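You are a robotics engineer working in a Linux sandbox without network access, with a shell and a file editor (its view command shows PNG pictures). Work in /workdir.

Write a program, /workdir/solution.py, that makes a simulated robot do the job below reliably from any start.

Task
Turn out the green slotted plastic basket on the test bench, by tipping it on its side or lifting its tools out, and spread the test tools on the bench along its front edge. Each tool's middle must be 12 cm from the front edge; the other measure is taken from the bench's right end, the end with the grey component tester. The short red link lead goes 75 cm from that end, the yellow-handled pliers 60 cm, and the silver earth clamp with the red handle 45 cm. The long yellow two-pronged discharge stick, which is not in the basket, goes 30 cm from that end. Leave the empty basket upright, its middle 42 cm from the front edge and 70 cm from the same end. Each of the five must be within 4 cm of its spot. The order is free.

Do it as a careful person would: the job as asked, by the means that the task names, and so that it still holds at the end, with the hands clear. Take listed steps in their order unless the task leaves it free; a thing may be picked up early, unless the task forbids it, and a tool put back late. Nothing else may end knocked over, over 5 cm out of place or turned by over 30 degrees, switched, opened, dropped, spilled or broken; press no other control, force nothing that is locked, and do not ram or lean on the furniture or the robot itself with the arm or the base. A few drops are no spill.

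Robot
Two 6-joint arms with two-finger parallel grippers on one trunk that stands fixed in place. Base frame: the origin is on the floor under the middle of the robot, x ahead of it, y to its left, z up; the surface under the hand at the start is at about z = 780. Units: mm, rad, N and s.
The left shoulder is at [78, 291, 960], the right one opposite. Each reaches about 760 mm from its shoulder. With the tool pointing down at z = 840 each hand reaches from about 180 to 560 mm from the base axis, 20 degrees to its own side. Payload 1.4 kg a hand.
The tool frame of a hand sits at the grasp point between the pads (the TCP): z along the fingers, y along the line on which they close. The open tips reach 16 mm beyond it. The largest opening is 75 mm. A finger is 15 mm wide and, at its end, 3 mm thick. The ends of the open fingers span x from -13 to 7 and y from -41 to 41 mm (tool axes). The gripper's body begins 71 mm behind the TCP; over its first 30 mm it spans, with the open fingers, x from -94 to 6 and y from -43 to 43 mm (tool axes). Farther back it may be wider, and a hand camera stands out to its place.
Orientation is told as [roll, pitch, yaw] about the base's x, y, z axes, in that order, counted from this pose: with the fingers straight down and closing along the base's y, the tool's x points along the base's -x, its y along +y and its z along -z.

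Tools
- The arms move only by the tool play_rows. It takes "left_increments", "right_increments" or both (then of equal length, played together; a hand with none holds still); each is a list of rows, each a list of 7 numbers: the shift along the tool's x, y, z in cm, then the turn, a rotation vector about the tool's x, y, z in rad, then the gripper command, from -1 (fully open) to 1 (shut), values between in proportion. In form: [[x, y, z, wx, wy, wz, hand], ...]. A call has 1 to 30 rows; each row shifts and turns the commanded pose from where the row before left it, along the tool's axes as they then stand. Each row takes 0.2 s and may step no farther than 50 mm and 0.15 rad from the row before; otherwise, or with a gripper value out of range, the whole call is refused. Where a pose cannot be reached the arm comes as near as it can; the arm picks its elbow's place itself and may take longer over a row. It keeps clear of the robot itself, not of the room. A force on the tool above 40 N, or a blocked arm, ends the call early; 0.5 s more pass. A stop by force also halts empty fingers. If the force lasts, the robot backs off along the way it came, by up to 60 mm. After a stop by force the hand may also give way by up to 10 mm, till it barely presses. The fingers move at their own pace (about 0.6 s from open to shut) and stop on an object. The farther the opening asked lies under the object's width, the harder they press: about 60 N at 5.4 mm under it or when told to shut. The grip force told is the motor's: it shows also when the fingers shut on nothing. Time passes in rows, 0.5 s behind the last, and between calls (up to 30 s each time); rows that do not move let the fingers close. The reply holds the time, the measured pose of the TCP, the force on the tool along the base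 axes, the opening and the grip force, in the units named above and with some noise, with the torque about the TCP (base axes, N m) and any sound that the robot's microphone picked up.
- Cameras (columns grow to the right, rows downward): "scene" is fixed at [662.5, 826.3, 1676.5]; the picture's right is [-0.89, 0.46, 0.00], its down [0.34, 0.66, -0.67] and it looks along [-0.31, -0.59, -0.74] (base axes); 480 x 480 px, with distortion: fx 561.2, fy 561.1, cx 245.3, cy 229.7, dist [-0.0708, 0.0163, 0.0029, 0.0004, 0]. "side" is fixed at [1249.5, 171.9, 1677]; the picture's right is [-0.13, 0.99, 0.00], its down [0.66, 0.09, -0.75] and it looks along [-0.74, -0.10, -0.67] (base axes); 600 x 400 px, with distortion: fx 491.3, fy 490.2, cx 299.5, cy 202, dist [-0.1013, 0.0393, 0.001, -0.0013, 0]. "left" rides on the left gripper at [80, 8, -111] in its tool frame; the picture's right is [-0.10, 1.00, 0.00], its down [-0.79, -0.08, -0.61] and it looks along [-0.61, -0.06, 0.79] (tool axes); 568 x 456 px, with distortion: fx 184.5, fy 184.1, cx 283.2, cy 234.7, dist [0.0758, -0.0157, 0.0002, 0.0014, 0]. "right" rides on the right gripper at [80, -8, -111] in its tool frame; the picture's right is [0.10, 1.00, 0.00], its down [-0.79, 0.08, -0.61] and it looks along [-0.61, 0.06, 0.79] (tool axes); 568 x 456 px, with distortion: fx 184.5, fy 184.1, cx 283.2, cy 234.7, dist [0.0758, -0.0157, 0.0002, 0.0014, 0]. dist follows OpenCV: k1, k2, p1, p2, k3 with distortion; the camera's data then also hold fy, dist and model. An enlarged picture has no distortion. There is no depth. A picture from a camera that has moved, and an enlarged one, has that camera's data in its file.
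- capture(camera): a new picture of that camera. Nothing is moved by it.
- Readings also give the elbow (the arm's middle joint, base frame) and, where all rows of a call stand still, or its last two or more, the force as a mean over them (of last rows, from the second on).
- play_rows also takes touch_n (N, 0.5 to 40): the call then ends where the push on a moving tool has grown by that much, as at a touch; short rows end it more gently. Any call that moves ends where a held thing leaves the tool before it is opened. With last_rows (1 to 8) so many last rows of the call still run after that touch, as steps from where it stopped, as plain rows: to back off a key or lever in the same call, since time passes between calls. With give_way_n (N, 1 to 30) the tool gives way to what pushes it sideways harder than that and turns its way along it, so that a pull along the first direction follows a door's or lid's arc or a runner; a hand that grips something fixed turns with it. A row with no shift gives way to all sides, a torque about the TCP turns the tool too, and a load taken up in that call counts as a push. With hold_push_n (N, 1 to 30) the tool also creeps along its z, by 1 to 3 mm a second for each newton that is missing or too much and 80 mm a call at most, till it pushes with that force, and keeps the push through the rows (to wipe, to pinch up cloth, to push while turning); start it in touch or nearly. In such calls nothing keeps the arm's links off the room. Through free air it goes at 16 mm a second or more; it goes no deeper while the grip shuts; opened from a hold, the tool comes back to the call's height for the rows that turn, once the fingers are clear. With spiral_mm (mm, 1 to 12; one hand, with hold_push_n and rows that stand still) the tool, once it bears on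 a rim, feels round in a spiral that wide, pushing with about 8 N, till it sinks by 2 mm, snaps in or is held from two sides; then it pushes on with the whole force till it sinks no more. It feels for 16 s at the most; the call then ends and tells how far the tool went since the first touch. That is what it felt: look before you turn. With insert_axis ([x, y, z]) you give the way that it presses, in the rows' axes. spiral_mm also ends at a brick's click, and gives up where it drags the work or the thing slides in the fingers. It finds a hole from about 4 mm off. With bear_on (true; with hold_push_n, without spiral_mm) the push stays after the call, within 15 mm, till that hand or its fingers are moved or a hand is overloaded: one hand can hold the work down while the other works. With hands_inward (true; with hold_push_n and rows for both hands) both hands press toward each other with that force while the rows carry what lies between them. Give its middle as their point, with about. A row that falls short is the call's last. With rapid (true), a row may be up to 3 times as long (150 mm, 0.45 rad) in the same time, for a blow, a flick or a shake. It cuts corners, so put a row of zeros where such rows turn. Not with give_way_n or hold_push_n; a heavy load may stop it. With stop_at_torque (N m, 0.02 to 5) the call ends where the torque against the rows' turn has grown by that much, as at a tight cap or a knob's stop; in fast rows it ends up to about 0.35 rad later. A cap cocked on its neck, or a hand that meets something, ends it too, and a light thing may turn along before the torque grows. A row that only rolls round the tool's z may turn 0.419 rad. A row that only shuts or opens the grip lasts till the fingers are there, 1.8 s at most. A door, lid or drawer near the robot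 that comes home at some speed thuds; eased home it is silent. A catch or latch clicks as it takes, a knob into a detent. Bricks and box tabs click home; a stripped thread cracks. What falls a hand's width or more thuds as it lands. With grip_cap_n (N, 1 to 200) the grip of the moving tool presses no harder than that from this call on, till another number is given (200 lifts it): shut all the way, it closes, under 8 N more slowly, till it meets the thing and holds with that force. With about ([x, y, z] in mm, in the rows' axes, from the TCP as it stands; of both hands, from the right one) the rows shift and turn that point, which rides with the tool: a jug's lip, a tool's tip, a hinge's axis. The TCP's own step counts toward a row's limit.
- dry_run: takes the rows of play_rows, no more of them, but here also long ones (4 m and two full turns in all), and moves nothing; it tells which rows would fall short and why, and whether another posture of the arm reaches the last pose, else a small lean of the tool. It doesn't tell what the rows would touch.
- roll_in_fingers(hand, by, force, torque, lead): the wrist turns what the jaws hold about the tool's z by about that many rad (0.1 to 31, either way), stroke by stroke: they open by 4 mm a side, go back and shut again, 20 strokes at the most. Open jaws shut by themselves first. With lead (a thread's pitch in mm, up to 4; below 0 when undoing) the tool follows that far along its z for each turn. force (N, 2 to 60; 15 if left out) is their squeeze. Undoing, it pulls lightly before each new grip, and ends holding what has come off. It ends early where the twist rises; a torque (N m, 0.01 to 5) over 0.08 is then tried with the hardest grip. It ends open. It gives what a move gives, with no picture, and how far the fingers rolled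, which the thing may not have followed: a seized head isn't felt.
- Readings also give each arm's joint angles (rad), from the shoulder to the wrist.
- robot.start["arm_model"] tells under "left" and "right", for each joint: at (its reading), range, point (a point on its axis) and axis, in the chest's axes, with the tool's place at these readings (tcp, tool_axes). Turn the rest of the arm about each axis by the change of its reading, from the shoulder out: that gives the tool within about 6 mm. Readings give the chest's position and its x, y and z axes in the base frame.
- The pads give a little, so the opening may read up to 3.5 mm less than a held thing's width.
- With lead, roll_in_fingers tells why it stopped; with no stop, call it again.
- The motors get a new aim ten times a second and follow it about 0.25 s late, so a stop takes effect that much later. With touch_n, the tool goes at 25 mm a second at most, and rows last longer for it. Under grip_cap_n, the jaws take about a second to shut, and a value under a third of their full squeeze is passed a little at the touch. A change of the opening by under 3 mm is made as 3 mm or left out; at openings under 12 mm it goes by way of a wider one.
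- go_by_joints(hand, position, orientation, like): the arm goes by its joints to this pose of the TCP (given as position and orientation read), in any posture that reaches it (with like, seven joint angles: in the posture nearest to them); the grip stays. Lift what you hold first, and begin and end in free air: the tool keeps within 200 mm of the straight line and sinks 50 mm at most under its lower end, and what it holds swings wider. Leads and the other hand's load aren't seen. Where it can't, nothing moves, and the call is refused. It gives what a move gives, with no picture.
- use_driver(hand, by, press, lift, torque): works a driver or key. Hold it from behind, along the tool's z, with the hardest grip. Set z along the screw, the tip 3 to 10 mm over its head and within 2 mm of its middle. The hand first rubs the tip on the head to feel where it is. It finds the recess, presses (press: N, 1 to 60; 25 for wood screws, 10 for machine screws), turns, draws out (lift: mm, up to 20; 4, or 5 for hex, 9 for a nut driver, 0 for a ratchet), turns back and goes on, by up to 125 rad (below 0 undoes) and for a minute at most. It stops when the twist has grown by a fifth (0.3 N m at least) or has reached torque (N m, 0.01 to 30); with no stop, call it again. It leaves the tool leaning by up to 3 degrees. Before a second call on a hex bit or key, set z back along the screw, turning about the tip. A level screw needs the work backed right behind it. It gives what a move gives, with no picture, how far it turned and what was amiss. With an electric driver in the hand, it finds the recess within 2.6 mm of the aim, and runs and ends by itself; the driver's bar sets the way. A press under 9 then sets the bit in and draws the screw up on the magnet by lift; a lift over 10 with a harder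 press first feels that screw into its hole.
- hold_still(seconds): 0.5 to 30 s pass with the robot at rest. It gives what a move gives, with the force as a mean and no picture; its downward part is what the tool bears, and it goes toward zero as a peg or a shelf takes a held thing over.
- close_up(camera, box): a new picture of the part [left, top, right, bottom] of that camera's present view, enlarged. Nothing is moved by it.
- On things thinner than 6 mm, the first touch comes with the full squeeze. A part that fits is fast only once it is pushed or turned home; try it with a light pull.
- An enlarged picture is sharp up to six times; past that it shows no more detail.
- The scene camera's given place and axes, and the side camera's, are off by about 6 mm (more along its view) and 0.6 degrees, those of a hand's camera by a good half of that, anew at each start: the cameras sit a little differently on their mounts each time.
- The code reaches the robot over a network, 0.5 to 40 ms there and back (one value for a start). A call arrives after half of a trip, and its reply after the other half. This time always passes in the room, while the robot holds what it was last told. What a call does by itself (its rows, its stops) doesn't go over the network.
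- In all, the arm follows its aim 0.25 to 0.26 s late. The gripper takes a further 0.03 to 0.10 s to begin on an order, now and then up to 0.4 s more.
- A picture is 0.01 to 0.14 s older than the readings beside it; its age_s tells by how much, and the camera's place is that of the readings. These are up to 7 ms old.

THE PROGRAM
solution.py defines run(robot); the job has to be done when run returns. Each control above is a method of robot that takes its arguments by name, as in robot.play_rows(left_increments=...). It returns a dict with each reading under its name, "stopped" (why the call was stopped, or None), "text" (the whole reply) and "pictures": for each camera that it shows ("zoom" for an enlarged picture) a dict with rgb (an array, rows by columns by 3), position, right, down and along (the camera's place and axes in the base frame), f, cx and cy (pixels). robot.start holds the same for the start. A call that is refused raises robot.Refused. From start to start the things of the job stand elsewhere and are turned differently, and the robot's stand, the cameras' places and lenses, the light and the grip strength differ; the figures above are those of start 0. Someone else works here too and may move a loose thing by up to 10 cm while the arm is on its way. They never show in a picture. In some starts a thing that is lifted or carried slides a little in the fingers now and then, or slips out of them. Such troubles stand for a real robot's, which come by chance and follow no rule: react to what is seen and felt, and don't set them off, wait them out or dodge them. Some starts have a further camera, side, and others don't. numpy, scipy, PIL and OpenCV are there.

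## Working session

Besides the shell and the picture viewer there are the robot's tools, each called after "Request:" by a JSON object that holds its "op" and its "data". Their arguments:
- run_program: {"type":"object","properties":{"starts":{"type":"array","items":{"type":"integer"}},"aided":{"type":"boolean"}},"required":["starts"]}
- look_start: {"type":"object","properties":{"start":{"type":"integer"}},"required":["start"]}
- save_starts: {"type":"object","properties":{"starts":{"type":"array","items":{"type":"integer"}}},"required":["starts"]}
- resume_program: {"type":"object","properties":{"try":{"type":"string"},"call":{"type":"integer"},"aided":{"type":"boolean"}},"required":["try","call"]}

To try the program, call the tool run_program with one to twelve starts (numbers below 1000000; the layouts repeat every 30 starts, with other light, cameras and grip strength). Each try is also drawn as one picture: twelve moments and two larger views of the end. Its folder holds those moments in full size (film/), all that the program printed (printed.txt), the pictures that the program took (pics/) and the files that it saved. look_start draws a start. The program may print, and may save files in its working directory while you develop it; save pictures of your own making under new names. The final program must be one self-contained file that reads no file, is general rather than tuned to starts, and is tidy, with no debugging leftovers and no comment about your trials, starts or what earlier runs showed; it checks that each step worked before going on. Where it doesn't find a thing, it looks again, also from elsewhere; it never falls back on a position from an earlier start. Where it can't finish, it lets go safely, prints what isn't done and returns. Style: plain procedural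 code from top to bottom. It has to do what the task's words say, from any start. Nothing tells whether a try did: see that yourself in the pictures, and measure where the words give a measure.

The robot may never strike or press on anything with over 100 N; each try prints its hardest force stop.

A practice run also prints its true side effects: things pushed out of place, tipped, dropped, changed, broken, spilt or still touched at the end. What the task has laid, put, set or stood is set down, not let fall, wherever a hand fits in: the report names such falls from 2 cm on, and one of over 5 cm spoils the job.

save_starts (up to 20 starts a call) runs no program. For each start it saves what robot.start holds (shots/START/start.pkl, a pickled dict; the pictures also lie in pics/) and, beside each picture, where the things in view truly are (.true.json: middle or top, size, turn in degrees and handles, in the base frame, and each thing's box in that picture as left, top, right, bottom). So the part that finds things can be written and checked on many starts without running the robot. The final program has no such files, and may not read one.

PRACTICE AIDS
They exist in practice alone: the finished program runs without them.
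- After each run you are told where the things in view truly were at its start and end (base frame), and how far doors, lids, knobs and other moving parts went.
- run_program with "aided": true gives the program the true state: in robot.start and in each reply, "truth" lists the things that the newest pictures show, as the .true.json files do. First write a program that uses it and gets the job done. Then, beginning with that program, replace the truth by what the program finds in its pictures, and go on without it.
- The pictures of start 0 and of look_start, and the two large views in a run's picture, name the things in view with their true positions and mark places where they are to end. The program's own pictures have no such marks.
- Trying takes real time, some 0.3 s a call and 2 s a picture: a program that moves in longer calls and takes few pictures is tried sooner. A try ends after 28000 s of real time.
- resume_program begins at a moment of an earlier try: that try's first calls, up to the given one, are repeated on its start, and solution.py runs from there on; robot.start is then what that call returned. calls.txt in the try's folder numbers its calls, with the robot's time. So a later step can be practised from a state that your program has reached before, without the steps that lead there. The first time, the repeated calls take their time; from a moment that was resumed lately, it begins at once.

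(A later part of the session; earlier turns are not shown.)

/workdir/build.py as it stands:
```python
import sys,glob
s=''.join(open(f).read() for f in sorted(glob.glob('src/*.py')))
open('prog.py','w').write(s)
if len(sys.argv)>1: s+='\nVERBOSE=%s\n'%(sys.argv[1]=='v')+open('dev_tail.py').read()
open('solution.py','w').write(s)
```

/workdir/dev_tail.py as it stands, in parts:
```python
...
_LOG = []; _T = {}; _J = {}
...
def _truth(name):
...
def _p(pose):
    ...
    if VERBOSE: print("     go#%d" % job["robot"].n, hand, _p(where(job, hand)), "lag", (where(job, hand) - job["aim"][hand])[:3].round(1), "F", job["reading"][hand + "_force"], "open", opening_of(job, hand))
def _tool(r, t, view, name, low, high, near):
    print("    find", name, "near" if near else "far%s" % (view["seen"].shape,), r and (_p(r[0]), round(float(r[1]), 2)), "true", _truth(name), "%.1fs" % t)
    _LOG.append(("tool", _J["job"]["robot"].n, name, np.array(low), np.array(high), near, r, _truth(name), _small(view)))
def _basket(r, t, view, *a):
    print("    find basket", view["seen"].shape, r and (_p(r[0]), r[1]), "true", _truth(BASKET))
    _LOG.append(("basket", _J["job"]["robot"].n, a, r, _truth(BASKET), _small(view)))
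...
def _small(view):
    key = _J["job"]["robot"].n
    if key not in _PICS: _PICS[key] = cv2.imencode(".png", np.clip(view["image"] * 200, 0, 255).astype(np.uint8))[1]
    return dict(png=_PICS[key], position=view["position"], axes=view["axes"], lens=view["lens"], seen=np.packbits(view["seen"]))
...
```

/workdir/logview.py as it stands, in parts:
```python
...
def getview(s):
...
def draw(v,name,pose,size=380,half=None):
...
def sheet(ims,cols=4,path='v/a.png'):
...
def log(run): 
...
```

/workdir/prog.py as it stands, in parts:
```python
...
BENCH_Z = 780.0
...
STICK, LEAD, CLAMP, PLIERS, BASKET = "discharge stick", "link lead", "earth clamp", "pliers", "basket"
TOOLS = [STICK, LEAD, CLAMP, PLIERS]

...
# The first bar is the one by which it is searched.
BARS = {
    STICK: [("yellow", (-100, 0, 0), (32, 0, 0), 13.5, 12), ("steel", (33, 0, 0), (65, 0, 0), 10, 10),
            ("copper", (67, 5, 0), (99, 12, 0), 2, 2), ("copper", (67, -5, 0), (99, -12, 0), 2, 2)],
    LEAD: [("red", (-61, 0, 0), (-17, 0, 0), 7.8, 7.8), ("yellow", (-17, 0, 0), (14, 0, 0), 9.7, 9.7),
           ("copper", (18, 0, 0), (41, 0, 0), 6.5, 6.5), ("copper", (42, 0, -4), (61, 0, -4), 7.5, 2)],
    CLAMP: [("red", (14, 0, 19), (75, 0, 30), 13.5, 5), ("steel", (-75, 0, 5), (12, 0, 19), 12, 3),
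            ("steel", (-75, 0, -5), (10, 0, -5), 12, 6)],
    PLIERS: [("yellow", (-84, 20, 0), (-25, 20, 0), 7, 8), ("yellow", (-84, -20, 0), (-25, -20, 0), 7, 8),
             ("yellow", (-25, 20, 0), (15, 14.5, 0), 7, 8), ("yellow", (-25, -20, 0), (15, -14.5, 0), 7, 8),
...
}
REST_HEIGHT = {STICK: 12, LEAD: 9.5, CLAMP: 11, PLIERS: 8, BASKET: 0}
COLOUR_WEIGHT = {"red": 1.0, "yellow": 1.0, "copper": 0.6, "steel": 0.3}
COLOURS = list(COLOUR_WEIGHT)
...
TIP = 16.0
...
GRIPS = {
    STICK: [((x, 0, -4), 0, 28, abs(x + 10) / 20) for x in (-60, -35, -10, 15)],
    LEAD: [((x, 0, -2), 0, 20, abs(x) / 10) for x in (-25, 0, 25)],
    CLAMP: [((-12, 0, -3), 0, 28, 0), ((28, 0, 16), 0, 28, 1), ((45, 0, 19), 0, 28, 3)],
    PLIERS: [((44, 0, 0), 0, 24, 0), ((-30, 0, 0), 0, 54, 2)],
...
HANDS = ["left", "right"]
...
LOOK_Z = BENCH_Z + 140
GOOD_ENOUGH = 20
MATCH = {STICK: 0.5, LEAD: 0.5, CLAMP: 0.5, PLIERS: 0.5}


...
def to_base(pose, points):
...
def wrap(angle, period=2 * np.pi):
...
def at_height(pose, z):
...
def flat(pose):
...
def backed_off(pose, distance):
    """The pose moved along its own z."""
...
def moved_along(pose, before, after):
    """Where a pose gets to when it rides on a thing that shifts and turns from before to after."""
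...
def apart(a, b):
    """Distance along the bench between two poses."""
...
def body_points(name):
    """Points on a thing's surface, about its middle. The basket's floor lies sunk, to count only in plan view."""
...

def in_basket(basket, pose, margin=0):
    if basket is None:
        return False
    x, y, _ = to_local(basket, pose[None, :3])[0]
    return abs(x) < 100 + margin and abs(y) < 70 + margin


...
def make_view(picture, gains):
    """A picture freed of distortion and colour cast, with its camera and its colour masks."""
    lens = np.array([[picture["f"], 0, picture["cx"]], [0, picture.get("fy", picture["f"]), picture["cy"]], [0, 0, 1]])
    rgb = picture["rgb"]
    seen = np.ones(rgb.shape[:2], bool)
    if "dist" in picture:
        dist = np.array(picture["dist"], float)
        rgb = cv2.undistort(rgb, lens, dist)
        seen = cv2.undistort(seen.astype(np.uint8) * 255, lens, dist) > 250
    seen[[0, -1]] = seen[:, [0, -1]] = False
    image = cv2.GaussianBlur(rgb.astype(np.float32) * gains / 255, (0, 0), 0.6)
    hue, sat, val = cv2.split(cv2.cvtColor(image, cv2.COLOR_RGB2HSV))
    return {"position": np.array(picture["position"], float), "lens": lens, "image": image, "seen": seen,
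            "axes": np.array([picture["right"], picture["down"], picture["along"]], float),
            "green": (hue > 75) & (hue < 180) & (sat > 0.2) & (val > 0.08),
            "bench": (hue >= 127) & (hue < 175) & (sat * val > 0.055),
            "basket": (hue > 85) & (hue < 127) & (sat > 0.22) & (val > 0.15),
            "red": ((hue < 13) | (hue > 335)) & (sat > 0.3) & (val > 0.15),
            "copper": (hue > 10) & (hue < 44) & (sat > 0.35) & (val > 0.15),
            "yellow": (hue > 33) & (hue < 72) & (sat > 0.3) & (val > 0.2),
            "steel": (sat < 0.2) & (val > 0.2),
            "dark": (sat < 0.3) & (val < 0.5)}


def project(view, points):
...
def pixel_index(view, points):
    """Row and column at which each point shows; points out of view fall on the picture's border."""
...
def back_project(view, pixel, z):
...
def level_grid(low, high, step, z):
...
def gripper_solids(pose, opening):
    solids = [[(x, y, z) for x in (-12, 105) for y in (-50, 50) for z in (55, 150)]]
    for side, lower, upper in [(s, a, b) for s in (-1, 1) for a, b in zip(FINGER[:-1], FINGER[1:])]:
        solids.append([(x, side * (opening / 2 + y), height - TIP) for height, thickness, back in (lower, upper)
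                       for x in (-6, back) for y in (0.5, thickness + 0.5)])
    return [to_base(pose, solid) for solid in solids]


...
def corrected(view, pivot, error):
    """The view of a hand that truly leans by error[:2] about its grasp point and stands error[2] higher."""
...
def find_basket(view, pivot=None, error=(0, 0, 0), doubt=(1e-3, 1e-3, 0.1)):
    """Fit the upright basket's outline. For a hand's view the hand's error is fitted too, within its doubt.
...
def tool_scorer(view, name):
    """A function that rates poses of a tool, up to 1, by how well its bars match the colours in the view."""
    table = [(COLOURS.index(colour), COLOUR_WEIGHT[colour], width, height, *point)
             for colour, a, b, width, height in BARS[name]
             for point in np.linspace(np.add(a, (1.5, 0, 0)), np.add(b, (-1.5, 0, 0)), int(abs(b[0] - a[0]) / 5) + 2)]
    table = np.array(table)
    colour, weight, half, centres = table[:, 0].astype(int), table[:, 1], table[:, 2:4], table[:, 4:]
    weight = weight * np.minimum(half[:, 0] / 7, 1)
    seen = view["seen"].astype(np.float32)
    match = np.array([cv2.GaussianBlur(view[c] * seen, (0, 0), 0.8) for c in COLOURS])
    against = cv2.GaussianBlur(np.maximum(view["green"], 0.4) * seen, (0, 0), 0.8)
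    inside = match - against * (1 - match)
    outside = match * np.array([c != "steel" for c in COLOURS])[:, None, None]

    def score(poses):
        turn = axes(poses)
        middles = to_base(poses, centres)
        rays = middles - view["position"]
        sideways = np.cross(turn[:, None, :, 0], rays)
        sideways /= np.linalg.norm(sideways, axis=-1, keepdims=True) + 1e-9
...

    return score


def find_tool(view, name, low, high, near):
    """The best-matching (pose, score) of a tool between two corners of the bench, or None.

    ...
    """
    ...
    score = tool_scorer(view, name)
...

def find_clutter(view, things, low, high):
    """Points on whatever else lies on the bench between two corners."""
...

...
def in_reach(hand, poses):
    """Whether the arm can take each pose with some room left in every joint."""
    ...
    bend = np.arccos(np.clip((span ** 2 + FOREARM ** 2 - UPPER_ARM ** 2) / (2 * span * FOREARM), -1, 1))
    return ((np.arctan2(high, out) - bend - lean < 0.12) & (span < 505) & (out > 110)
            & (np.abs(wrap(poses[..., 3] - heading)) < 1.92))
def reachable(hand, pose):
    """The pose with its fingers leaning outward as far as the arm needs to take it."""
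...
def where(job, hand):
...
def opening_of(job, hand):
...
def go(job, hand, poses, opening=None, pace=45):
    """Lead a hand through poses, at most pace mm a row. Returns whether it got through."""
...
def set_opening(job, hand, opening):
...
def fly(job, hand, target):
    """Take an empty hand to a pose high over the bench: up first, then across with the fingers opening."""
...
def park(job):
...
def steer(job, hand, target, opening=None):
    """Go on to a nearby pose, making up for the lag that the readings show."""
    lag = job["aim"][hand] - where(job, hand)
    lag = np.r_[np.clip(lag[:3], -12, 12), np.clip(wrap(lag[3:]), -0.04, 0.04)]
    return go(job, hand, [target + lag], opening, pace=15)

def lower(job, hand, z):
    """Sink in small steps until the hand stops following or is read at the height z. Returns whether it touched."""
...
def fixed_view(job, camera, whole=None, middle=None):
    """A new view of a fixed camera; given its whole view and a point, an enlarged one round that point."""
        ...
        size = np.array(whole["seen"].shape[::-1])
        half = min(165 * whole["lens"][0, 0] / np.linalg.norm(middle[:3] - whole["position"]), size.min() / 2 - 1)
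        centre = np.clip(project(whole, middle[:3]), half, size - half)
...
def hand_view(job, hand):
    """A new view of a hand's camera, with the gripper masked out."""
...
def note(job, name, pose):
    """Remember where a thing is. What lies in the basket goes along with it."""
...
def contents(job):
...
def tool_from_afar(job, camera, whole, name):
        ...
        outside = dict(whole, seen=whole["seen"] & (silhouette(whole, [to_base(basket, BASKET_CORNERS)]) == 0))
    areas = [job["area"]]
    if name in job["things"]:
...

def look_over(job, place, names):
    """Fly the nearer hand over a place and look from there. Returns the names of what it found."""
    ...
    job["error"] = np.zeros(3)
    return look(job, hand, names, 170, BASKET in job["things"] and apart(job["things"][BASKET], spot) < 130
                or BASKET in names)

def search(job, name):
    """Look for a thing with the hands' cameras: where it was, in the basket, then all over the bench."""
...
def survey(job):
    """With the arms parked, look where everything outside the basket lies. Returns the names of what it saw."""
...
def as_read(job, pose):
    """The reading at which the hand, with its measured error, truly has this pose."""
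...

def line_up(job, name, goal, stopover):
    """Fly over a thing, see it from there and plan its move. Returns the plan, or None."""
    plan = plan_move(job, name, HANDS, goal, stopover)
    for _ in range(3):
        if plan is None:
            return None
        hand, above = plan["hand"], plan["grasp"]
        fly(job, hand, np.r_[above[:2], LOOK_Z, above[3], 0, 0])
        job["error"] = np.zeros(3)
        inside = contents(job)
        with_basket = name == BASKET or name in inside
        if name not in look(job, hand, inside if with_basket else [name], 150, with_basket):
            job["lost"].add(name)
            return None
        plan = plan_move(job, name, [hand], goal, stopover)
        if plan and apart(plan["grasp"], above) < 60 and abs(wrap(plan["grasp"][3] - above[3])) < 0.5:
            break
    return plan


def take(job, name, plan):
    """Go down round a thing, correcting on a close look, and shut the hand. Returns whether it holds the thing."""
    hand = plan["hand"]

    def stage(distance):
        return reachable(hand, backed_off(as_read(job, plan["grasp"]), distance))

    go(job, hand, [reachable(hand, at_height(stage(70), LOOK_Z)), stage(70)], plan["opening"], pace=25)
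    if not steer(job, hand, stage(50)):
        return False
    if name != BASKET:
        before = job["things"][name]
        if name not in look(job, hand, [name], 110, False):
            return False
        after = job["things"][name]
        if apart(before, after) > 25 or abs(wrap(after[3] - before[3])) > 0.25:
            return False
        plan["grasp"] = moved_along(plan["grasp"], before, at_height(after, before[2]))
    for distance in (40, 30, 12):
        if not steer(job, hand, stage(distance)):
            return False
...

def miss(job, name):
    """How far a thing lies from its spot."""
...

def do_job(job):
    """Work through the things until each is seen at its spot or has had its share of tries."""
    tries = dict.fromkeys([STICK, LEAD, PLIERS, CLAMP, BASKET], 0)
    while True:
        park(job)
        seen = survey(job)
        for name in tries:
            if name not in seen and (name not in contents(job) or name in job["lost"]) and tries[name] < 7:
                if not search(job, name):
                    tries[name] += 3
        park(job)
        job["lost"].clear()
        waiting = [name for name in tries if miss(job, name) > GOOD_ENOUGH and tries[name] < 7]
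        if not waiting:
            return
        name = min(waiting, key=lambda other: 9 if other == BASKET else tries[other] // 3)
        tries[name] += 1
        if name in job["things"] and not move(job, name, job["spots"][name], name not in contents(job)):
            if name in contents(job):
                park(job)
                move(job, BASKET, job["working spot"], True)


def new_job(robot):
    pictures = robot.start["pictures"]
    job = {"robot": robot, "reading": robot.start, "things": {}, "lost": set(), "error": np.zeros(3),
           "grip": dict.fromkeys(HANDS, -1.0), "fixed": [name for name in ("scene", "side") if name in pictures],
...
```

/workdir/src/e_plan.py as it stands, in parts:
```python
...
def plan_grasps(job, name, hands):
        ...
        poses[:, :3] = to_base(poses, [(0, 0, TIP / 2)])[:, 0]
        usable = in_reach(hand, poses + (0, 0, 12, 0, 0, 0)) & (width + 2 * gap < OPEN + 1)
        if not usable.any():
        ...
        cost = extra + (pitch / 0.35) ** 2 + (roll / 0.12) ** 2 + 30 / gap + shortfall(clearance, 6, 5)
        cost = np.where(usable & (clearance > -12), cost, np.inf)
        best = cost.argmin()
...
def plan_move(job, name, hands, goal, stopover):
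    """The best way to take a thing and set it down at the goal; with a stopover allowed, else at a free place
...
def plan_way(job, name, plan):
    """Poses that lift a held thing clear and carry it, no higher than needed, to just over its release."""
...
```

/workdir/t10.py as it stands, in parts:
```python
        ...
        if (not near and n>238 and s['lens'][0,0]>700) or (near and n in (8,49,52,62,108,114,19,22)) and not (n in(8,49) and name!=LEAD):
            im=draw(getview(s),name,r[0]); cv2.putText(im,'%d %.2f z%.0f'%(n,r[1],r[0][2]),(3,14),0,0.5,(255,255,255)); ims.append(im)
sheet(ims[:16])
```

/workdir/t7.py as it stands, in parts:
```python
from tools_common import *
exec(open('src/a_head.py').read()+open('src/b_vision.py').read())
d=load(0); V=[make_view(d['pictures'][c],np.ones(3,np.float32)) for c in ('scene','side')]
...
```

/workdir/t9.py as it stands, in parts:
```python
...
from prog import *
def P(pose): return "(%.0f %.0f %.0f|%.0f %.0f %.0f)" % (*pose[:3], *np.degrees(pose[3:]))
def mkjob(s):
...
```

View /workdir/v/a.png

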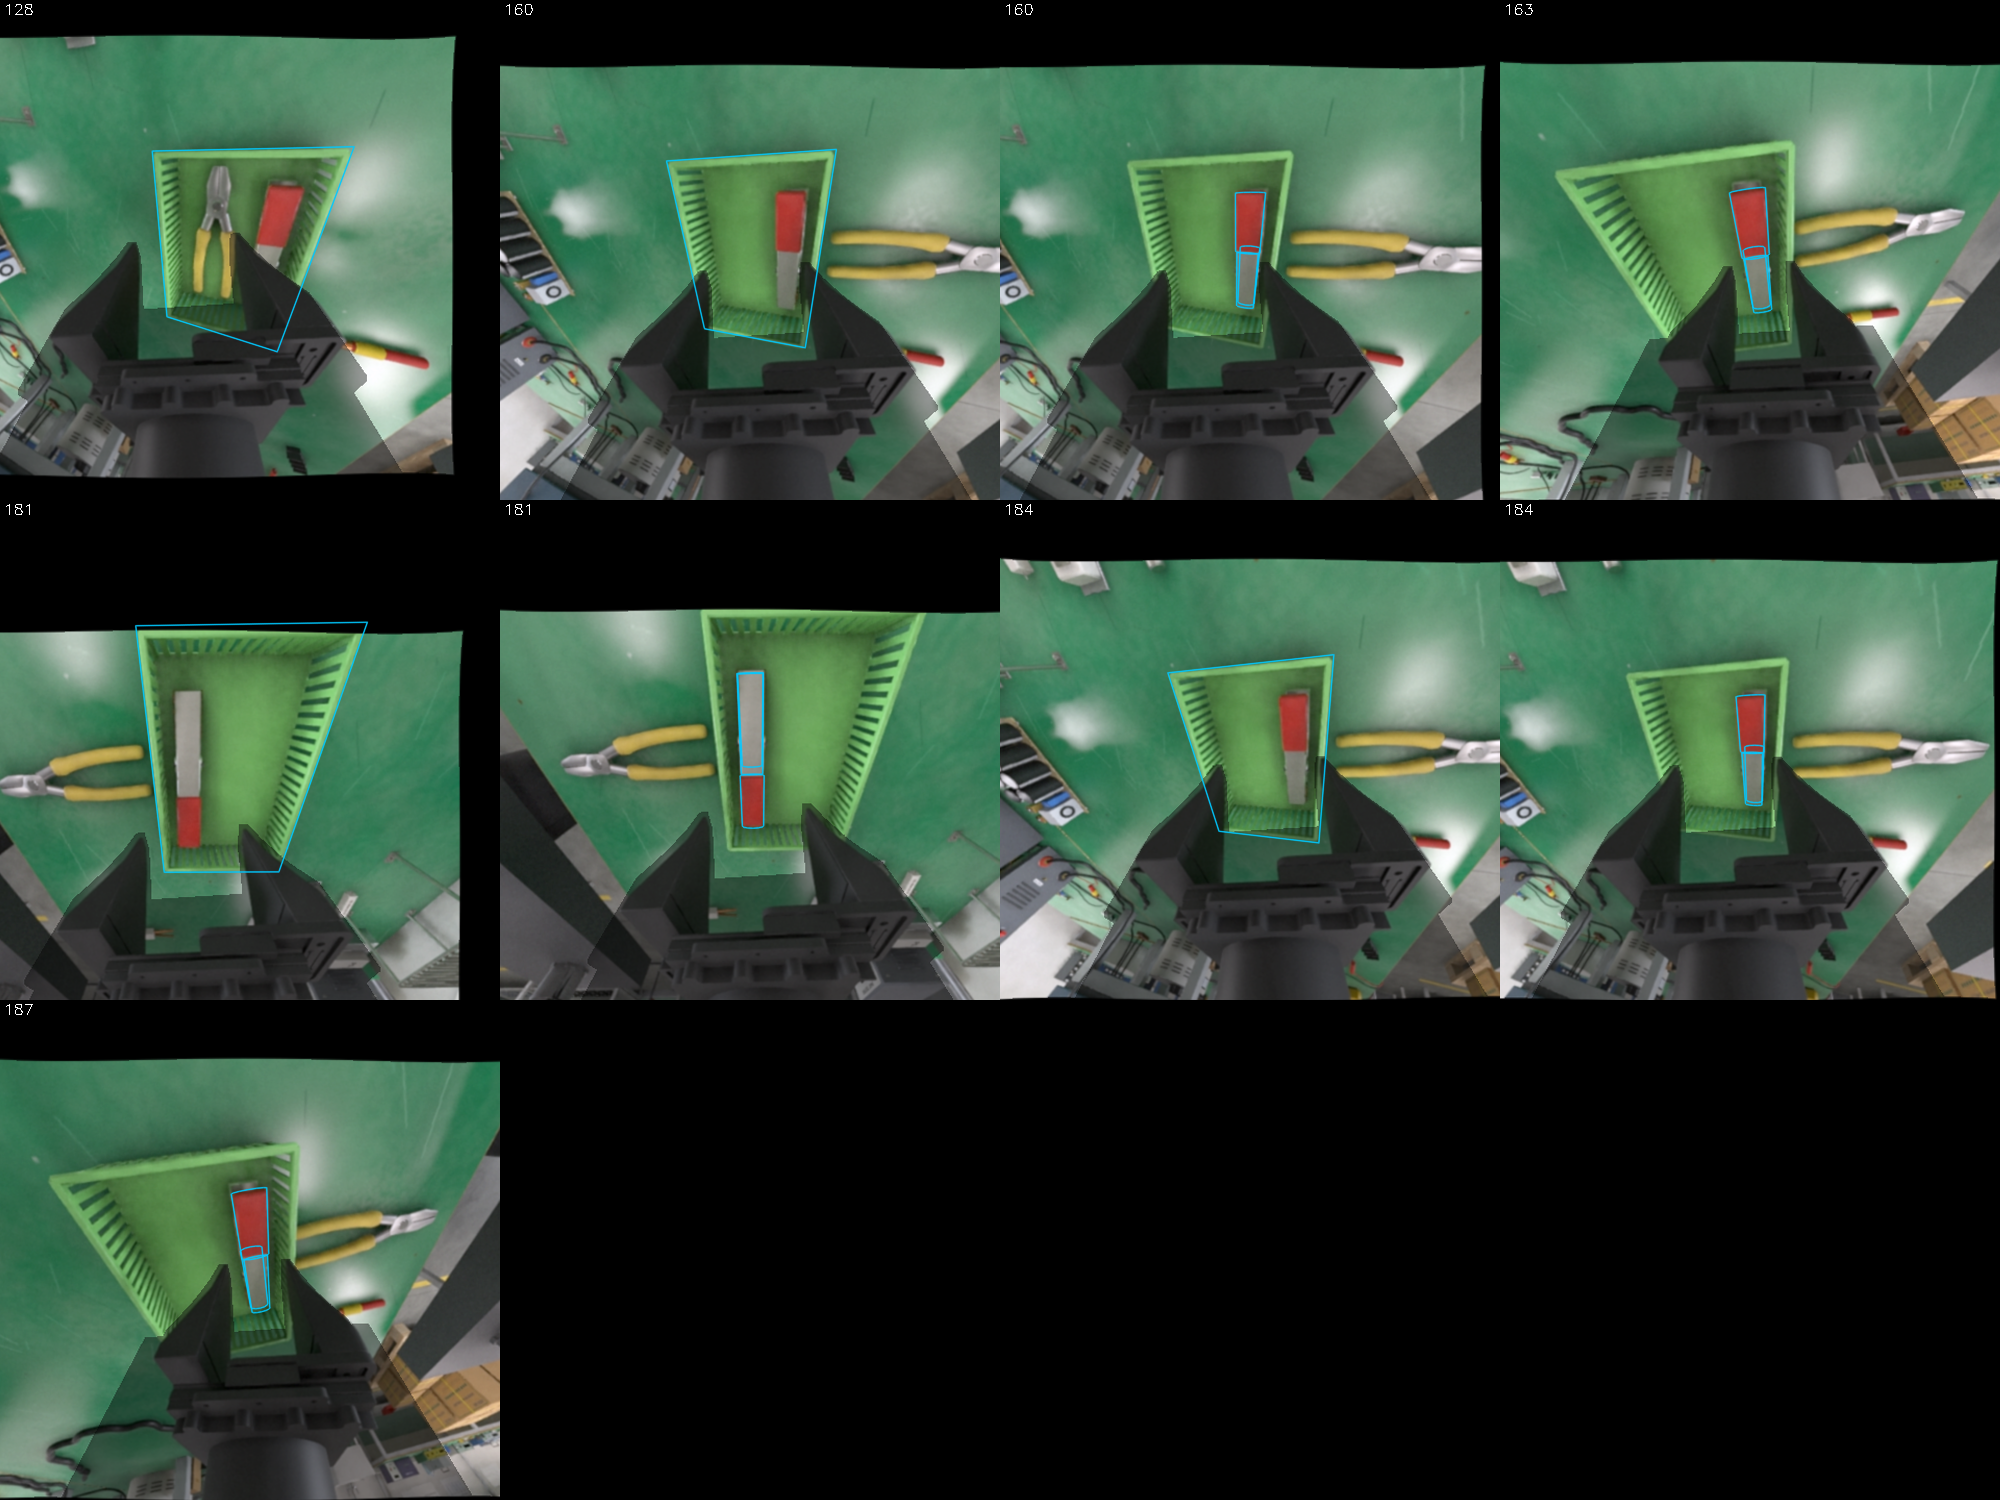

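```bash
cd /workdir; python3 - <<'E'
import re
def sub(path,old,new):
    s=open(path).read(); assert s.count(old)==1,(path,old,s.count(old)); open(path,'w').write(s.replace(old,new))
def between(path,a,b,new):
    s=open(path).read(); i=s.index(a); j=s.index(b,i) if b else len(s); open(path,'w').write(s[:i]+new+s[j:])
A,B,C,D,P,F=['src/%s.py'%n for n in ('a_head','b_vision','c_motion','d_look','e_plan','f_steps')]
between(A,'BARS = {','    PLIERS: [("yellow"','''BARS = {
    STICK: [("yellow", (-99, 0, 0), (30, 0, 0), 13, 12), ("steel", (31, 0, 0), (65, 0, 0), 10.5, 10),
            ("copper", (67, 4, 0), (101, 12, 0), 2, 2), ("copper", (67, -4, 0), (101, -12, 0), 2, 2)],
    LEAD: [("red", (-60, 0, 0), (-17, 0, 0), 7.5, 7.5), ("yellow", (-17, 0, 0), (13, 0, 0), 8.5, 8.5),
           ("copper", (17, 0, 0), (40, 0, 0), 6, 6), ("copper", (40, 0, -4), (62, 0, -4), 8.5, 2)],
    CLAMP: [("red", (14, 0, 19), (75, 0, 30), 13.5, 4), ("steel", (-75, 0, 5), (12, 0, 19), 12, 2),
            ("steel", (-75, 0, -9), (75, 0, -9), 12, 2)],
''')
sub(A,'LEAD: 9.5,','LEAD: 8.5,')
sub(A,'TOOLS = [STICK, LEAD, CLAMP, PLIERS]','TOOLS = [STICK, LEAD, PLIERS, CLAMP]')
sub(A,'0, 28, abs(x + 10) / 20)','0, 26, abs(x + 10) / 20)')
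sub(A,'[((x, 0, -2), 0, 20, abs(x) / 10)','[((x, 0, -2), 0, 18, abs(x) / 10)')
sub(A,'CLAMP: [((-12, 0, -3), 0, 28, 0), ((28, 0, 16), 0, 28, 1), ((45, 0, 19), 0, 28, 3)],','CLAMP: [((-12, 0, -3), 0, 27, 0), ((28, 0, 16), 0, 27, 1), ((45, 0, 19), 0, 27, 3)],')
sub(A,'MATCH = {STICK: 0.5, LEAD: 0.5, CLAMP: 0.5, PLIERS: 0.5}','MATCH = {STICK: 0.45, LEAD: 0.4, CLAMP: 0.5, PLIERS: 0.5}')
sub(A,'''def in_basket(''','''def settled(name, pose, beneath, floor):
    """A tool's pose with the height and slope at which it rests on the floor and on the points beneath it."""
    spine = np.vstack([np.linspace(a, b, 12) - (0, 0, height) for _, a, b, _, height in BARS[name]])
    ground = np.full(len(spine), floor)
    if len(beneath):
        gaps = np.linalg.norm(to_base(flat(pose), spine)[:, None, :2] - beneath[:, :2], axis=-1)
        ground = np.where(gaps < 5, beneath[:, 2], floor).max(axis=1)
    slopes = np.linspace(-0.5, 0.5, 41)
    heights = (ground - spine[:, 2] + np.outer(np.sin(slopes), spine[:, 0])).max(axis=1)
    return np.r_[pose[:2], heights.min(), pose[3], slopes[heights.argmin()], pose[5]]


def in_basket(''')
sub(B,'''    return {"position": np.array(picture["position"], float), "lens": lens, "image": image, "seen": seen,''','''    bench = (hue >= 127) & (hue < 175) & (sat * val > 0.055)
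    return {"position": np.array(picture["position"], float), "lens": lens, "image": image, "seen": seen,''')
sub(B,'''"bench": (hue >= 127) & (hue < 175) & (sat * val > 0.055),''','''"bench": bench,''')
sub(B,'''"steel": (sat < 0.2) & (val > 0.2),''','''"steel": (sat < 0.2) & (val > 0.2) & ~bench,''')
sub(B,'for x in (-12, 105) for y in (-50, 50) for z in (55, 150)]]','for x in (-8, 105) for y in (-50, 50) for z in (64, 150)]]')
between(B,'def find_tool(','def find_clutter','''def find_tool(view, name, low, high, last, beneath=(), floor=BENCH_Z):
    """The best-matching (pose, score) of a tool between two corners of the bench, or None.

    It is taken to rest on the floor and on the points beneath it. In a tie it still points the way it last did.
    """
    score = tool_scorer(view, name)
    colour, a, b = BARS[name][0][:3]
    guesses = []
    for roll in (0, -np.pi / 2, np.pi / 2) if name == CLAMP else (0,):
        poses = np.array([(0, 0, floor + REST_HEIGHT[name], yaw, 0, roll) for yaw in np.arange(36) * np.pi / 18])
        anchors = to_base(poses, [np.add(a, b) / 2])[:, 0]
        grid = level_grid(low, high, 7.0, anchors[0, 2]).reshape(-1, 3)
        grid = grid[(view[colour] & view["seen"])[pixel_index(view, grid)]]
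        guesses += [poses + np.c_[point[:2] - anchors[:, :2], np.zeros((len(poses), 4))] for point in grid]
    if not guesses:
        return None

    def merit(poses):
        turned = 0 if last is None else 1 - np.cos(poses[:, 3] - last[3])
        return score(poses) - 0.02 * turned - 0.03 * np.abs(poses[:, 5])

    guesses = np.vstack(guesses)
    rough = np.concatenate([merit(part) for part in np.array_split(guesses, len(guesses) // 2000 + 1)])
    generator = np.random.default_rng(0)
    results = []
    for _ in range(5):
        pose = guesses[rough.argmax()]
        same = (np.linalg.norm(guesses[:, :2] - pose[:2], axis=1) < 20) & (np.abs(wrap(guesses[:, 3] - pose[3])) < 0.5)
        rough[same & (guesses[:, 5] == pose[5])] = -9
        for scale in (6, 5, 4, 3, 2, 1.5, 1, 0.6):
            rest = settled(name, pose, beneath, floor)
            pose = np.r_[back_project(view, project(view, pose[:3]), rest[2]), rest[3:]]
            tries = pose + generator.normal(size=(150, 6)) * (1, 1, 0, 0.014, 0, 0) * scale
            pose = np.r_[tries[np.argsort(merit(tries))[-10:], :5].mean(axis=0), pose[5]]
        results.append((pose, merit(pose[None])[0]))
    return max(results, key=lambda result: result[1])


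''')
sub(C,'lean < 0.12)','lean < 0.14)')
sub(C,'''    """Go on to a nearby pose, making up for the lag that the readings show."""''','''    """Go on to a nearby pose, making up for the lag that the readings show. Returns False if something blocks it."""''')
sub(C,'''    return go(job, hand, [target + lag], opening, pace=15)''','''    return go(job, hand, [target + lag], opening, pace=15) and where(job, hand)[2] < job["aim"][hand][2] + 16''')
sub(D,'half = min(165 *','half = min(175 *')
between(D,'    areas = [job["area"]]','def look_over','''    last = job["things"].get(name)
    for low, high in [job["area"]] if last is None else [(last[:2] - 90, last[:2] + 90), job["area"]]:
        rough = find_tool(outside, name, low, high, last)
        if rough and rough[1] > 0.3:
            anchor = to_base(rough[0], BARS[name][0][1:3]).mean(axis=0)
            fine = find_tool(fixed_view(job, camera, whole, anchor), name, anchor[:2] - 60, anchor[:2] + 60, last)
            if fine and fine[1] > MATCH[name] and not in_basket(basket, fine[0], 10):
                return fine[0]
    return None


def look(job, hand, names, radius):
    """Look with a hand's camera for things within radius of the hand. Returns the names of those it found.

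    If the basket is among them, the hand's own error is measured on it.
    """
    things, found = job["things"], []
    view, pivot = hand_view(job, hand), where(job, hand)[:3]
    fit = BASKET in names and find_basket(view, pivot, (0, 0, 0), (0.08, 0.08, 12))
    if fit:
        note(job, BASKET, fit[0])
        job["error"] = fit[1]
        found.append(BASKET)
    view = corrected(view, pivot, job["error"])
    for level, name in enumerate(job["pile"]):
        if name in names:
            beneath = [to_base(things[other], body_points(other)) for other in job["pile"][:level] if other in things]
            floor = BENCH_Z + 3 * in_basket(things.get(BASKET), things.get(name, pivot))
            fit = find_tool(view, name, pivot[:2] - radius, pivot[:2] + radius, things.get(name),
                            np.vstack([np.zeros((0, 3))] + beneath), floor)
            if fit and fit[1] > MATCH[name]:
                note(job, name, fit[0])
                found.append(name)
    return found


''')
sub(D,'''    return look(job, hand, names, 170, BASKET in job["things"] and apart(job["things"][BASKET], spot) < 130
                or BASKET in names)''','''    over_basket = BASKET in job["things"] and apart(job["things"][BASKET], place) < 100
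    return look(job, hand, names + [BASKET] * over_basket, 170)''')
sub(P,'''usable = in_reach(hand, poses + (0, 0, 12, 0, 0, 0)) &''','''usable = in_reach(hand, poses + (0, 0, 25, 0, 0, 0)) &''')
sub(P,'''        cost = np.where(usable &''','''        cost += 0.3 * abs(wrap(poses[0, 3] - job["aim"][hand][3]))
        cost = np.where(usable &''')
between(F,'def line_up','def miss(','''def line_up(job, name, goal, stopover):
    """Fly over a thing, see it from there and plan its move. Returns the plan, or None."""
    things = job["things"]
    plan = plan_move(job, name, HANDS, goal, stopover)
    for _ in range(3):
        if plan is None:
            return None
        hand, yaw = plan["hand"], plan["grasp"][3]
        in_view = [BASKET] + contents(job) if name == BASKET or name in contents(job) else [name]
        above = things[in_view[0]]
        fly(job, hand, np.r_[above[:2], LOOK_Z, yaw, 0, 0])
        job["error"] = np.zeros(3)
        found = look(job, hand, in_view, 150)
        for needed in (in_view[0], name):
            if needed not in found:
                del things[needed]
                return None
        plan = plan_move(job, name, [hand], goal, stopover)
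        if plan and apart(things[in_view[0]], above) < 40 and abs(wrap(plan["grasp"][3] - yaw)) < 0.5:
            break
    return plan


def take(job, name, plan):
    """Go down round a thing, correcting on a close look, and shut the hand. Returns whether it holds the thing."""
    hand, things = plan["hand"], job["things"]

    def stage(distance):
        return reachable(hand, backed_off(as_read(job, plan["grasp"]), distance))

    go(job, hand, [reachable(hand, at_height(stage(72), LOOK_Z)), stage(72)], plan["opening"], pace=25)
    if not steer(job, hand, stage(52)):
        return False
    if name != BASKET:
        before = things[name]
        if name not in look(job, hand, [name], 110):
            return False
        if apart(before, things[name]) > 25 or abs(wrap(things[name][3] - before[3])) > 0.25:
            return False
        plan["grasp"] = moved_along(plan["grasp"], before, things[name])
    # The fingers pass the basket's rim narrowed, and spread only inside it.
    narrowed = plan["opening"] - 18 * (name in contents(job))
    for distance, opening in ((40, narrowed), (29, narrowed), (27, plan["opening"]), (14, None), (4, None)):
        if not steer(job, hand, stage(distance), opening):
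            break
    depth = stage(0)[2]
    on_support = plan["grasp"][2] - TIP < BENCH_Z + 8
    lower(job, hand, depth - 14 * on_support)
    if where(job, hand)[2] > depth + (9 if job["error"].any() else 17):
        return False
    set_opening(job, hand, 0)
    if 0.6 * plan["width"] - 2.4 < opening_of(job, hand) < plan["width"] + 10:
        return True
    set_opening(job, hand, plan["opening"])
    return False


def deliver(job, name, plan):
    """Carry the held thing over, lower it until it rests and let go. Returns whether it stayed in the hand."""
    hand, things = plan["hand"], job["things"]
    held = opening_of(job, hand)
    way = np.array([as_read(job, pose) for pose in plan_way(job, name, plan)])
    eased = as_read(job, plan["grasp"]) + (0, 0, 15, 0, 0, 0)
    if name in contents(job):
        inward = things[BASKET][:2] - things[name][:2]
        inward *= 6 / max(np.linalg.norm(inward), 6)
        eased[:2] += inward
        way[0, :2] += inward
    arrived = go(job, hand, [eased, way[0]], pace=15)
    if arrived:
        sag = np.clip(job["aim"][hand][2] - where(job, hand)[2] - 4, 0, 25)
        way[:, 2] += np.linspace(sag, 0, len(way))
        arrived = go(job, hand, [reachable(hand, pose) for pose in way], pace=25)
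    kept = opening_of(job, hand) > 0.5 * held
    if kept and arrived:
        steer(job, hand, plan["release"] + (0, 0, 18, 0, 0, 0))
    if kept:
        lower(job, hand, plan["release"][2] - 25)
    set_opening(job, hand, plan["width"] + 20)
    note(job, name, moved_along(plan["pose"], plan["release"], at_height(where(job, hand), plan["release"][2])))
    return kept and arrived


def move(job, name, goal, stopover):
    """One try at moving a thing. Returns whether a way to do it was found."""
    surveyed = job["things"][name]
    plan = line_up(job, name, goal, stopover)
    if plan and take(job, name, plan):
        # Near the goal, how the hand's view differs from the fixed camera's holds for the goal too.
        if apart(surveyed, goal) < 60 and apart(surveyed, job["things"][name]) < 30:
            plan["release"][:2] += job["things"][name][:2] - surveyed[:2]
        job["pile"].sort(key=name.__eq__)
        deliver(job, name, plan)
    return plan is not None


''')
between(F,'def do_job','def new_job','''def do_job(job):
    """Work through the things until each is seen at its spot or has had its share of tries."""
    tries = dict.fromkeys(TOOLS + [BASKET], 0)
    while True:
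        park(job)
        seen = survey(job)
        for name in [BASKET] + TOOLS:
            if name not in seen + contents(job) and tries[name] < TRIES and not search(job, name):
                tries[name] += 3
        park(job)
        waiting = [name for name in tries if miss(job, name) > GOOD_ENOUGH and tries[name] < TRIES]
        if not waiting:
            return
        name = min(waiting, key=lambda other: TRIES if other == BASKET else tries[other] // 3)
        tries[name] += 1
        if name in job["things"] and not move(job, name, job["spots"][name], name not in contents(job)):
            if name in contents(job):
                park(job)
                move(job, BASKET, job["working spot"], True)


''')
sub(F,'"things": {}, "lost": set(), "error"','"things": {}, "pile": TOOLS[::-1], "error"')
sub(A,'GOOD_ENOUGH = 20\n','GOOD_ENOUGH = 20\nTRIES = 8\n')
T='dev_tail.py'
between(T,'def _tool','def _basket','''def _tool(r, t, view, name, low, high, last, beneath=(), floor=BENCH_Z):
    near = bool(view["position"][2] < 1300); kind = "near" if near else "zoom" if view["lens"][0, 0] > 800 else "full"
    print("    find#%d" % _J["job"]["robot"].n, name, kind, r and (_p(r[0]), round(float(r[1]), 2)), "true", _truth(name))
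    _LOG.append(("tool", _J["job"]["robot"].n, name, np.array(low), np.array(high), near, r, _truth(name), _small(view), last, beneath, floor))
''')
sub(T,'''    print("    find basket", view["seen"].shape, r''','''    print("    find#%d basket" % _J["job"]["robot"].n, "near" if a else "zoom" if view["lens"][0, 0] > 800 else "full", r''')
E
python3 build.py v; cat > t11.py <<'E'
from logview import *
import time
def P(pose): return "(%.0f %.0f %.0f|%.0f %.0f %.0f)" % (*pose[:3], *np.degrees(pose[3:]))
L=log(4); things={}
for e in L:
    if e[0]=='tool' and e[6] and e[6][1]>0.45:
        _,n,name,low,high,near,r,tr,s=e
        if not near and not (n>238): continue
        v=getview(s); order=[CLAMP,PLIERS,LEAD,STICK]
        ben=np.vstack([np.zeros((0,3))]+[to_base(things[o],body_points(o)) for o in order[:order.index(name)] if o in things]) if near else ()
        t=time.time(); r2=find_tool(v,name,low,high,None,ben,783. if near and name!=STICK else 780.); things[name]=r2[0]
        print(n,name,near,P(r[0]),'%.2f'%r[1],'->',P(r2[0]),'%.2f'%r2[1],tr,'%.1f'%(time.time()-t))
E
python3 t11.py
```

```text
8 earth clamp True (463 113 788|265 0 0) 0.76 -> (462 114 794|266 0 0) 0.53 ([460.0, 118.0, 794.0], -90.0, 0) 1.3
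8 link lead True (510 109 800|-7 8 0) 0.70 -> (507 111 809|-8 19 0) 0.59 ([503.0, 119.0, 814.0], -2.0, 15) 0.6
8 pliers True (523 108 790|269 4 0) 0.79 -> (523 110 791|267 0 0) 0.78 ([512.0, 117.0, 791.0], -90.0, 1) 1.0
19 discharge stick True (464 -224 789|267 -0 0) 0.70 -> (464 -220 792|267 0 0) 0.72 ([466.0, -221.0, 792.0], -94.0, 0) 0.9
22 discharge stick True (465 -221 788|267 -1 0) 0.67 -> (465 -217 792|267 0 0) 0.69 ([466.0, -221.0, 792.0], -94.0, 0) 1.1
49 earth clamp True (462 110 788|266 -0 0) 0.72 -> (460 112 794|266 0 0) 0.51 ([460.0, 118.0, 794.0], -90.0, 0) 1.2
49 link lead True (512 107 796|352 8 0) 0.70 -> (503 108 814|353 11 0) 0.64 ([503.0, 119.0, 814.0], -2.0, 15) 0.6
49 pliers True (522 106 791|269 3 0) 0.76 -> (522 106 791|267 0 0) 0.74 ([512.0, 117.0, 791.0], -90.0, 1) 1.1
52 link lead True (531 105 794|351 7 0) 0.49 -> (508 106 814|353 13 0) 0.37 ([503.0, 119.0, 814.0], -2.0, 15) 0.6
59 earth clamp True (462 111 789|266 0 0) 0.71 -> (461 112 794|266 0 0) 0.51 ([460.0, 118.0, 794.0], -90.0, 0) 1.2
59 link lead True (513 108 793|353 4 0) 0.67 -> (504 110 814|353 11 0) 0.65 ([503.0, 119.0, 814.0], -2.0, 15) 0.6
59 pliers True (522 107 791|269 4 0) 0.77 -> (522 107 791|268 0 0) 0.76 ([512.0, 117.0, 791.0], -90.0, 1) 1.1
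62 link lead True (514 110 799|353 6 0) 0.67 -> (504 111 814|353 11 0) 0.58 ([503.0, 119.0, 814.0], -2.0, 15) 0.7
75 earth clamp True (462 113 788|266 0 0) 0.75 -> (460 114 794|266 0 0) 0.55 ([460.0, 118.0, 794.0], -90.0, 0) 1.2
75 link lead True (510 111 800|353 6 0) 0.71 -> (505 112 814|353 11 0) 0.63 ([503.0, 119.0, 814.0], -2.0, 15) 0.7
75 pliers True (522 108 790|269 3 0) 0.79 -> (522 110 791|267 0 0) 0.78 ([512.0, 117.0, 791.0], -90.0, 1) 1.2
78 link lead True (510 110 797|352 8 0) 0.65 -> (499 110 816|353 11 0) 0.52 ([503.0, 119.0, 814.0], -2.0, 15) 0.8
108 earth clamp True (464 107 788|266 0 0) 0.92 -> (466 109 794|266 0 0) 0.67 ([459.0, 117.0, 794.0], -90.0, 0) 1.1
108 pliers True (527 104 790|267 3 0) 0.89 -> (527 104 791|266 0 0) 0.89 ([512.0, 116.0, 791.0], -90.0, 1) 1.0
111 earth clamp True (461 112 789|267 -1 0) 0.74 -> (462 111 794|267 0 0) 0.52 ([459.0, 117.0, 794.0], -90.0, 0) 1.0
111 pliers True (522 105 798|266 -3 0) 0.86 -> (523 108 791|266 0 0) 0.85 ([512.0, 116.0, 791.0], -90.0, 1) 1.2
114 pliers True (520 106 797|266 -2 0) 0.87 -> (521 107 791|266 0 0) 0.84 ([512.0, 116.0, 791.0], -90.0, 1) 1.0
128 earth clamp True (463 110 789|265 0 0) 0.72 -> (463 110 794|265 0 0) 0.44 ([459.0, 117.0, 794.0], -90.0, 0) 1.0
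128 pliers True (524 104 791|266 -1 0) 0.78 -> (524 104 791|266 0 0) 0.77 ([512.0, 116.0, 791.0], -90.0, 1) 1.0
131 pliers True (521 100 791|265 -6 0) 0.87 -> (521 98 791|266 0 0) 0.75 ([512.0, 116.0, 791.0], -90.0, 1) 1.0
160 earth clamp True (453 107 790|266 -2 0) 0.89 -> (453 107 794|266 0 0) 0.65 ([459.0, 117.0, 794.0], -90.0, 0) 1.2
163 earth clamp True (452 103 788|266 -0 0) 0.74 -> (452 100 794|267 0 0) 0.47 ([459.0, 117.0, 794.0], -90.0, 0) 1.3
181 earth clamp True (464 92 788|266 0 0) 0.92 -> (464 93 794|265 0 0) 0.70 ([462.0, 107.0, 794.0], -91.0, 0) 0.9
184 earth clamp True (459 96 788|265 -0 0) 0.78 -> (458 94 794|265 0 0) 0.52 ([462.0, 107.0, 794.0], -91.0, 0) 1.1
187 earth clamp True (456 95 787|267 -0 0) 0.67 -> (456 92 794|267 0 0) 0.39 ([462.0, 107.0, 794.0], -91.0, 0) 1.2Traceback (most recent call last):
  File "/workdir/t11.py", line 11, in <module>
    t=time.time(); r2=find_tool(v,name,low,high,None,ben,783. if near and name!=STICK else 780.); things[name]=r2[0]
                                                                                                               ~~^^^
TypeError: 'NoneType' object is not subscriptable
```

```bash
cd /workdir; cat > ed.py <<'E'
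def sub(path,old,new):
    s=open(path).read(); assert s.count(old)==1,(path,old,s.count(old)); open(path,'w').write(s.replace(old,new))
def between(path,a,b,new):
    s=open(path).read(); i=s.index(a); j=s.index(b,i) if b else len(s); open(path,'w').write(s[:i]+new+s[j:])
A,B,C,D,P,F=['src/%s.py'%n for n in ('a_head','b_vision','c_motion','d_look','e_plan','f_steps')]
T='dev_tail.py'
E
python3 - <<'E'
from ed import *
sub(A,'("steel", (-75, 0, -9), (75, 0, -9), 12, 2)],','("steel", (-75, 0, -9), (-10, 0, -9), 12, 2), ("hidden", (-8, 0, -9), (75, 0, -9), 12, 2)],')
sub(B,'for colour, a, b, width, height in BARS[name]\n             for point','for colour, a, b, width, height in BARS[name] if colour in COLOURS\n             for point')
sub(T,'''    key = _J["job"]["robot"].n\n''','''    key = id(view["image"]); _J[key] = view["image"]\n''')
E
python3 build.py v; cat > t11.py <<'E'
from logview import *
def P(pose): return "(%.0f %.0f %.0f|%.0f %.0f %.0f)" % (*pose[:3], *np.degrees(pose[3:]))
L=log(4); things={}; ims=[]
for e in L:
    if e[0]=='tool' and e[6] and e[6][1]>0.45 and e[5] and e[1] in (49,52,62,78,128,131,163,187):
        _,n,name,low,high,near,r,tr,s=e
        v=getview(s); order=[CLAMP,PLIERS,LEAD,STICK]
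        ben=np.vstack([np.zeros((0,3))]+[to_base(things[o],body_points(o)) for o in order[:order.index(name)] if o in things]) if near else ()
        r=find_tool(v,name,low,high,None,ben,783.); things[name]=r[0]
        im=draw(v,name,r[0]); cv2.putText(im,'%d %.2f z%.0f'%(n,r[1],r[0][2]),(3,14),0,0.5,(255,255,255)); ims.append(im)
sheet(ims[:12])
E
python3 t11.py
```

```text
(no output)
```

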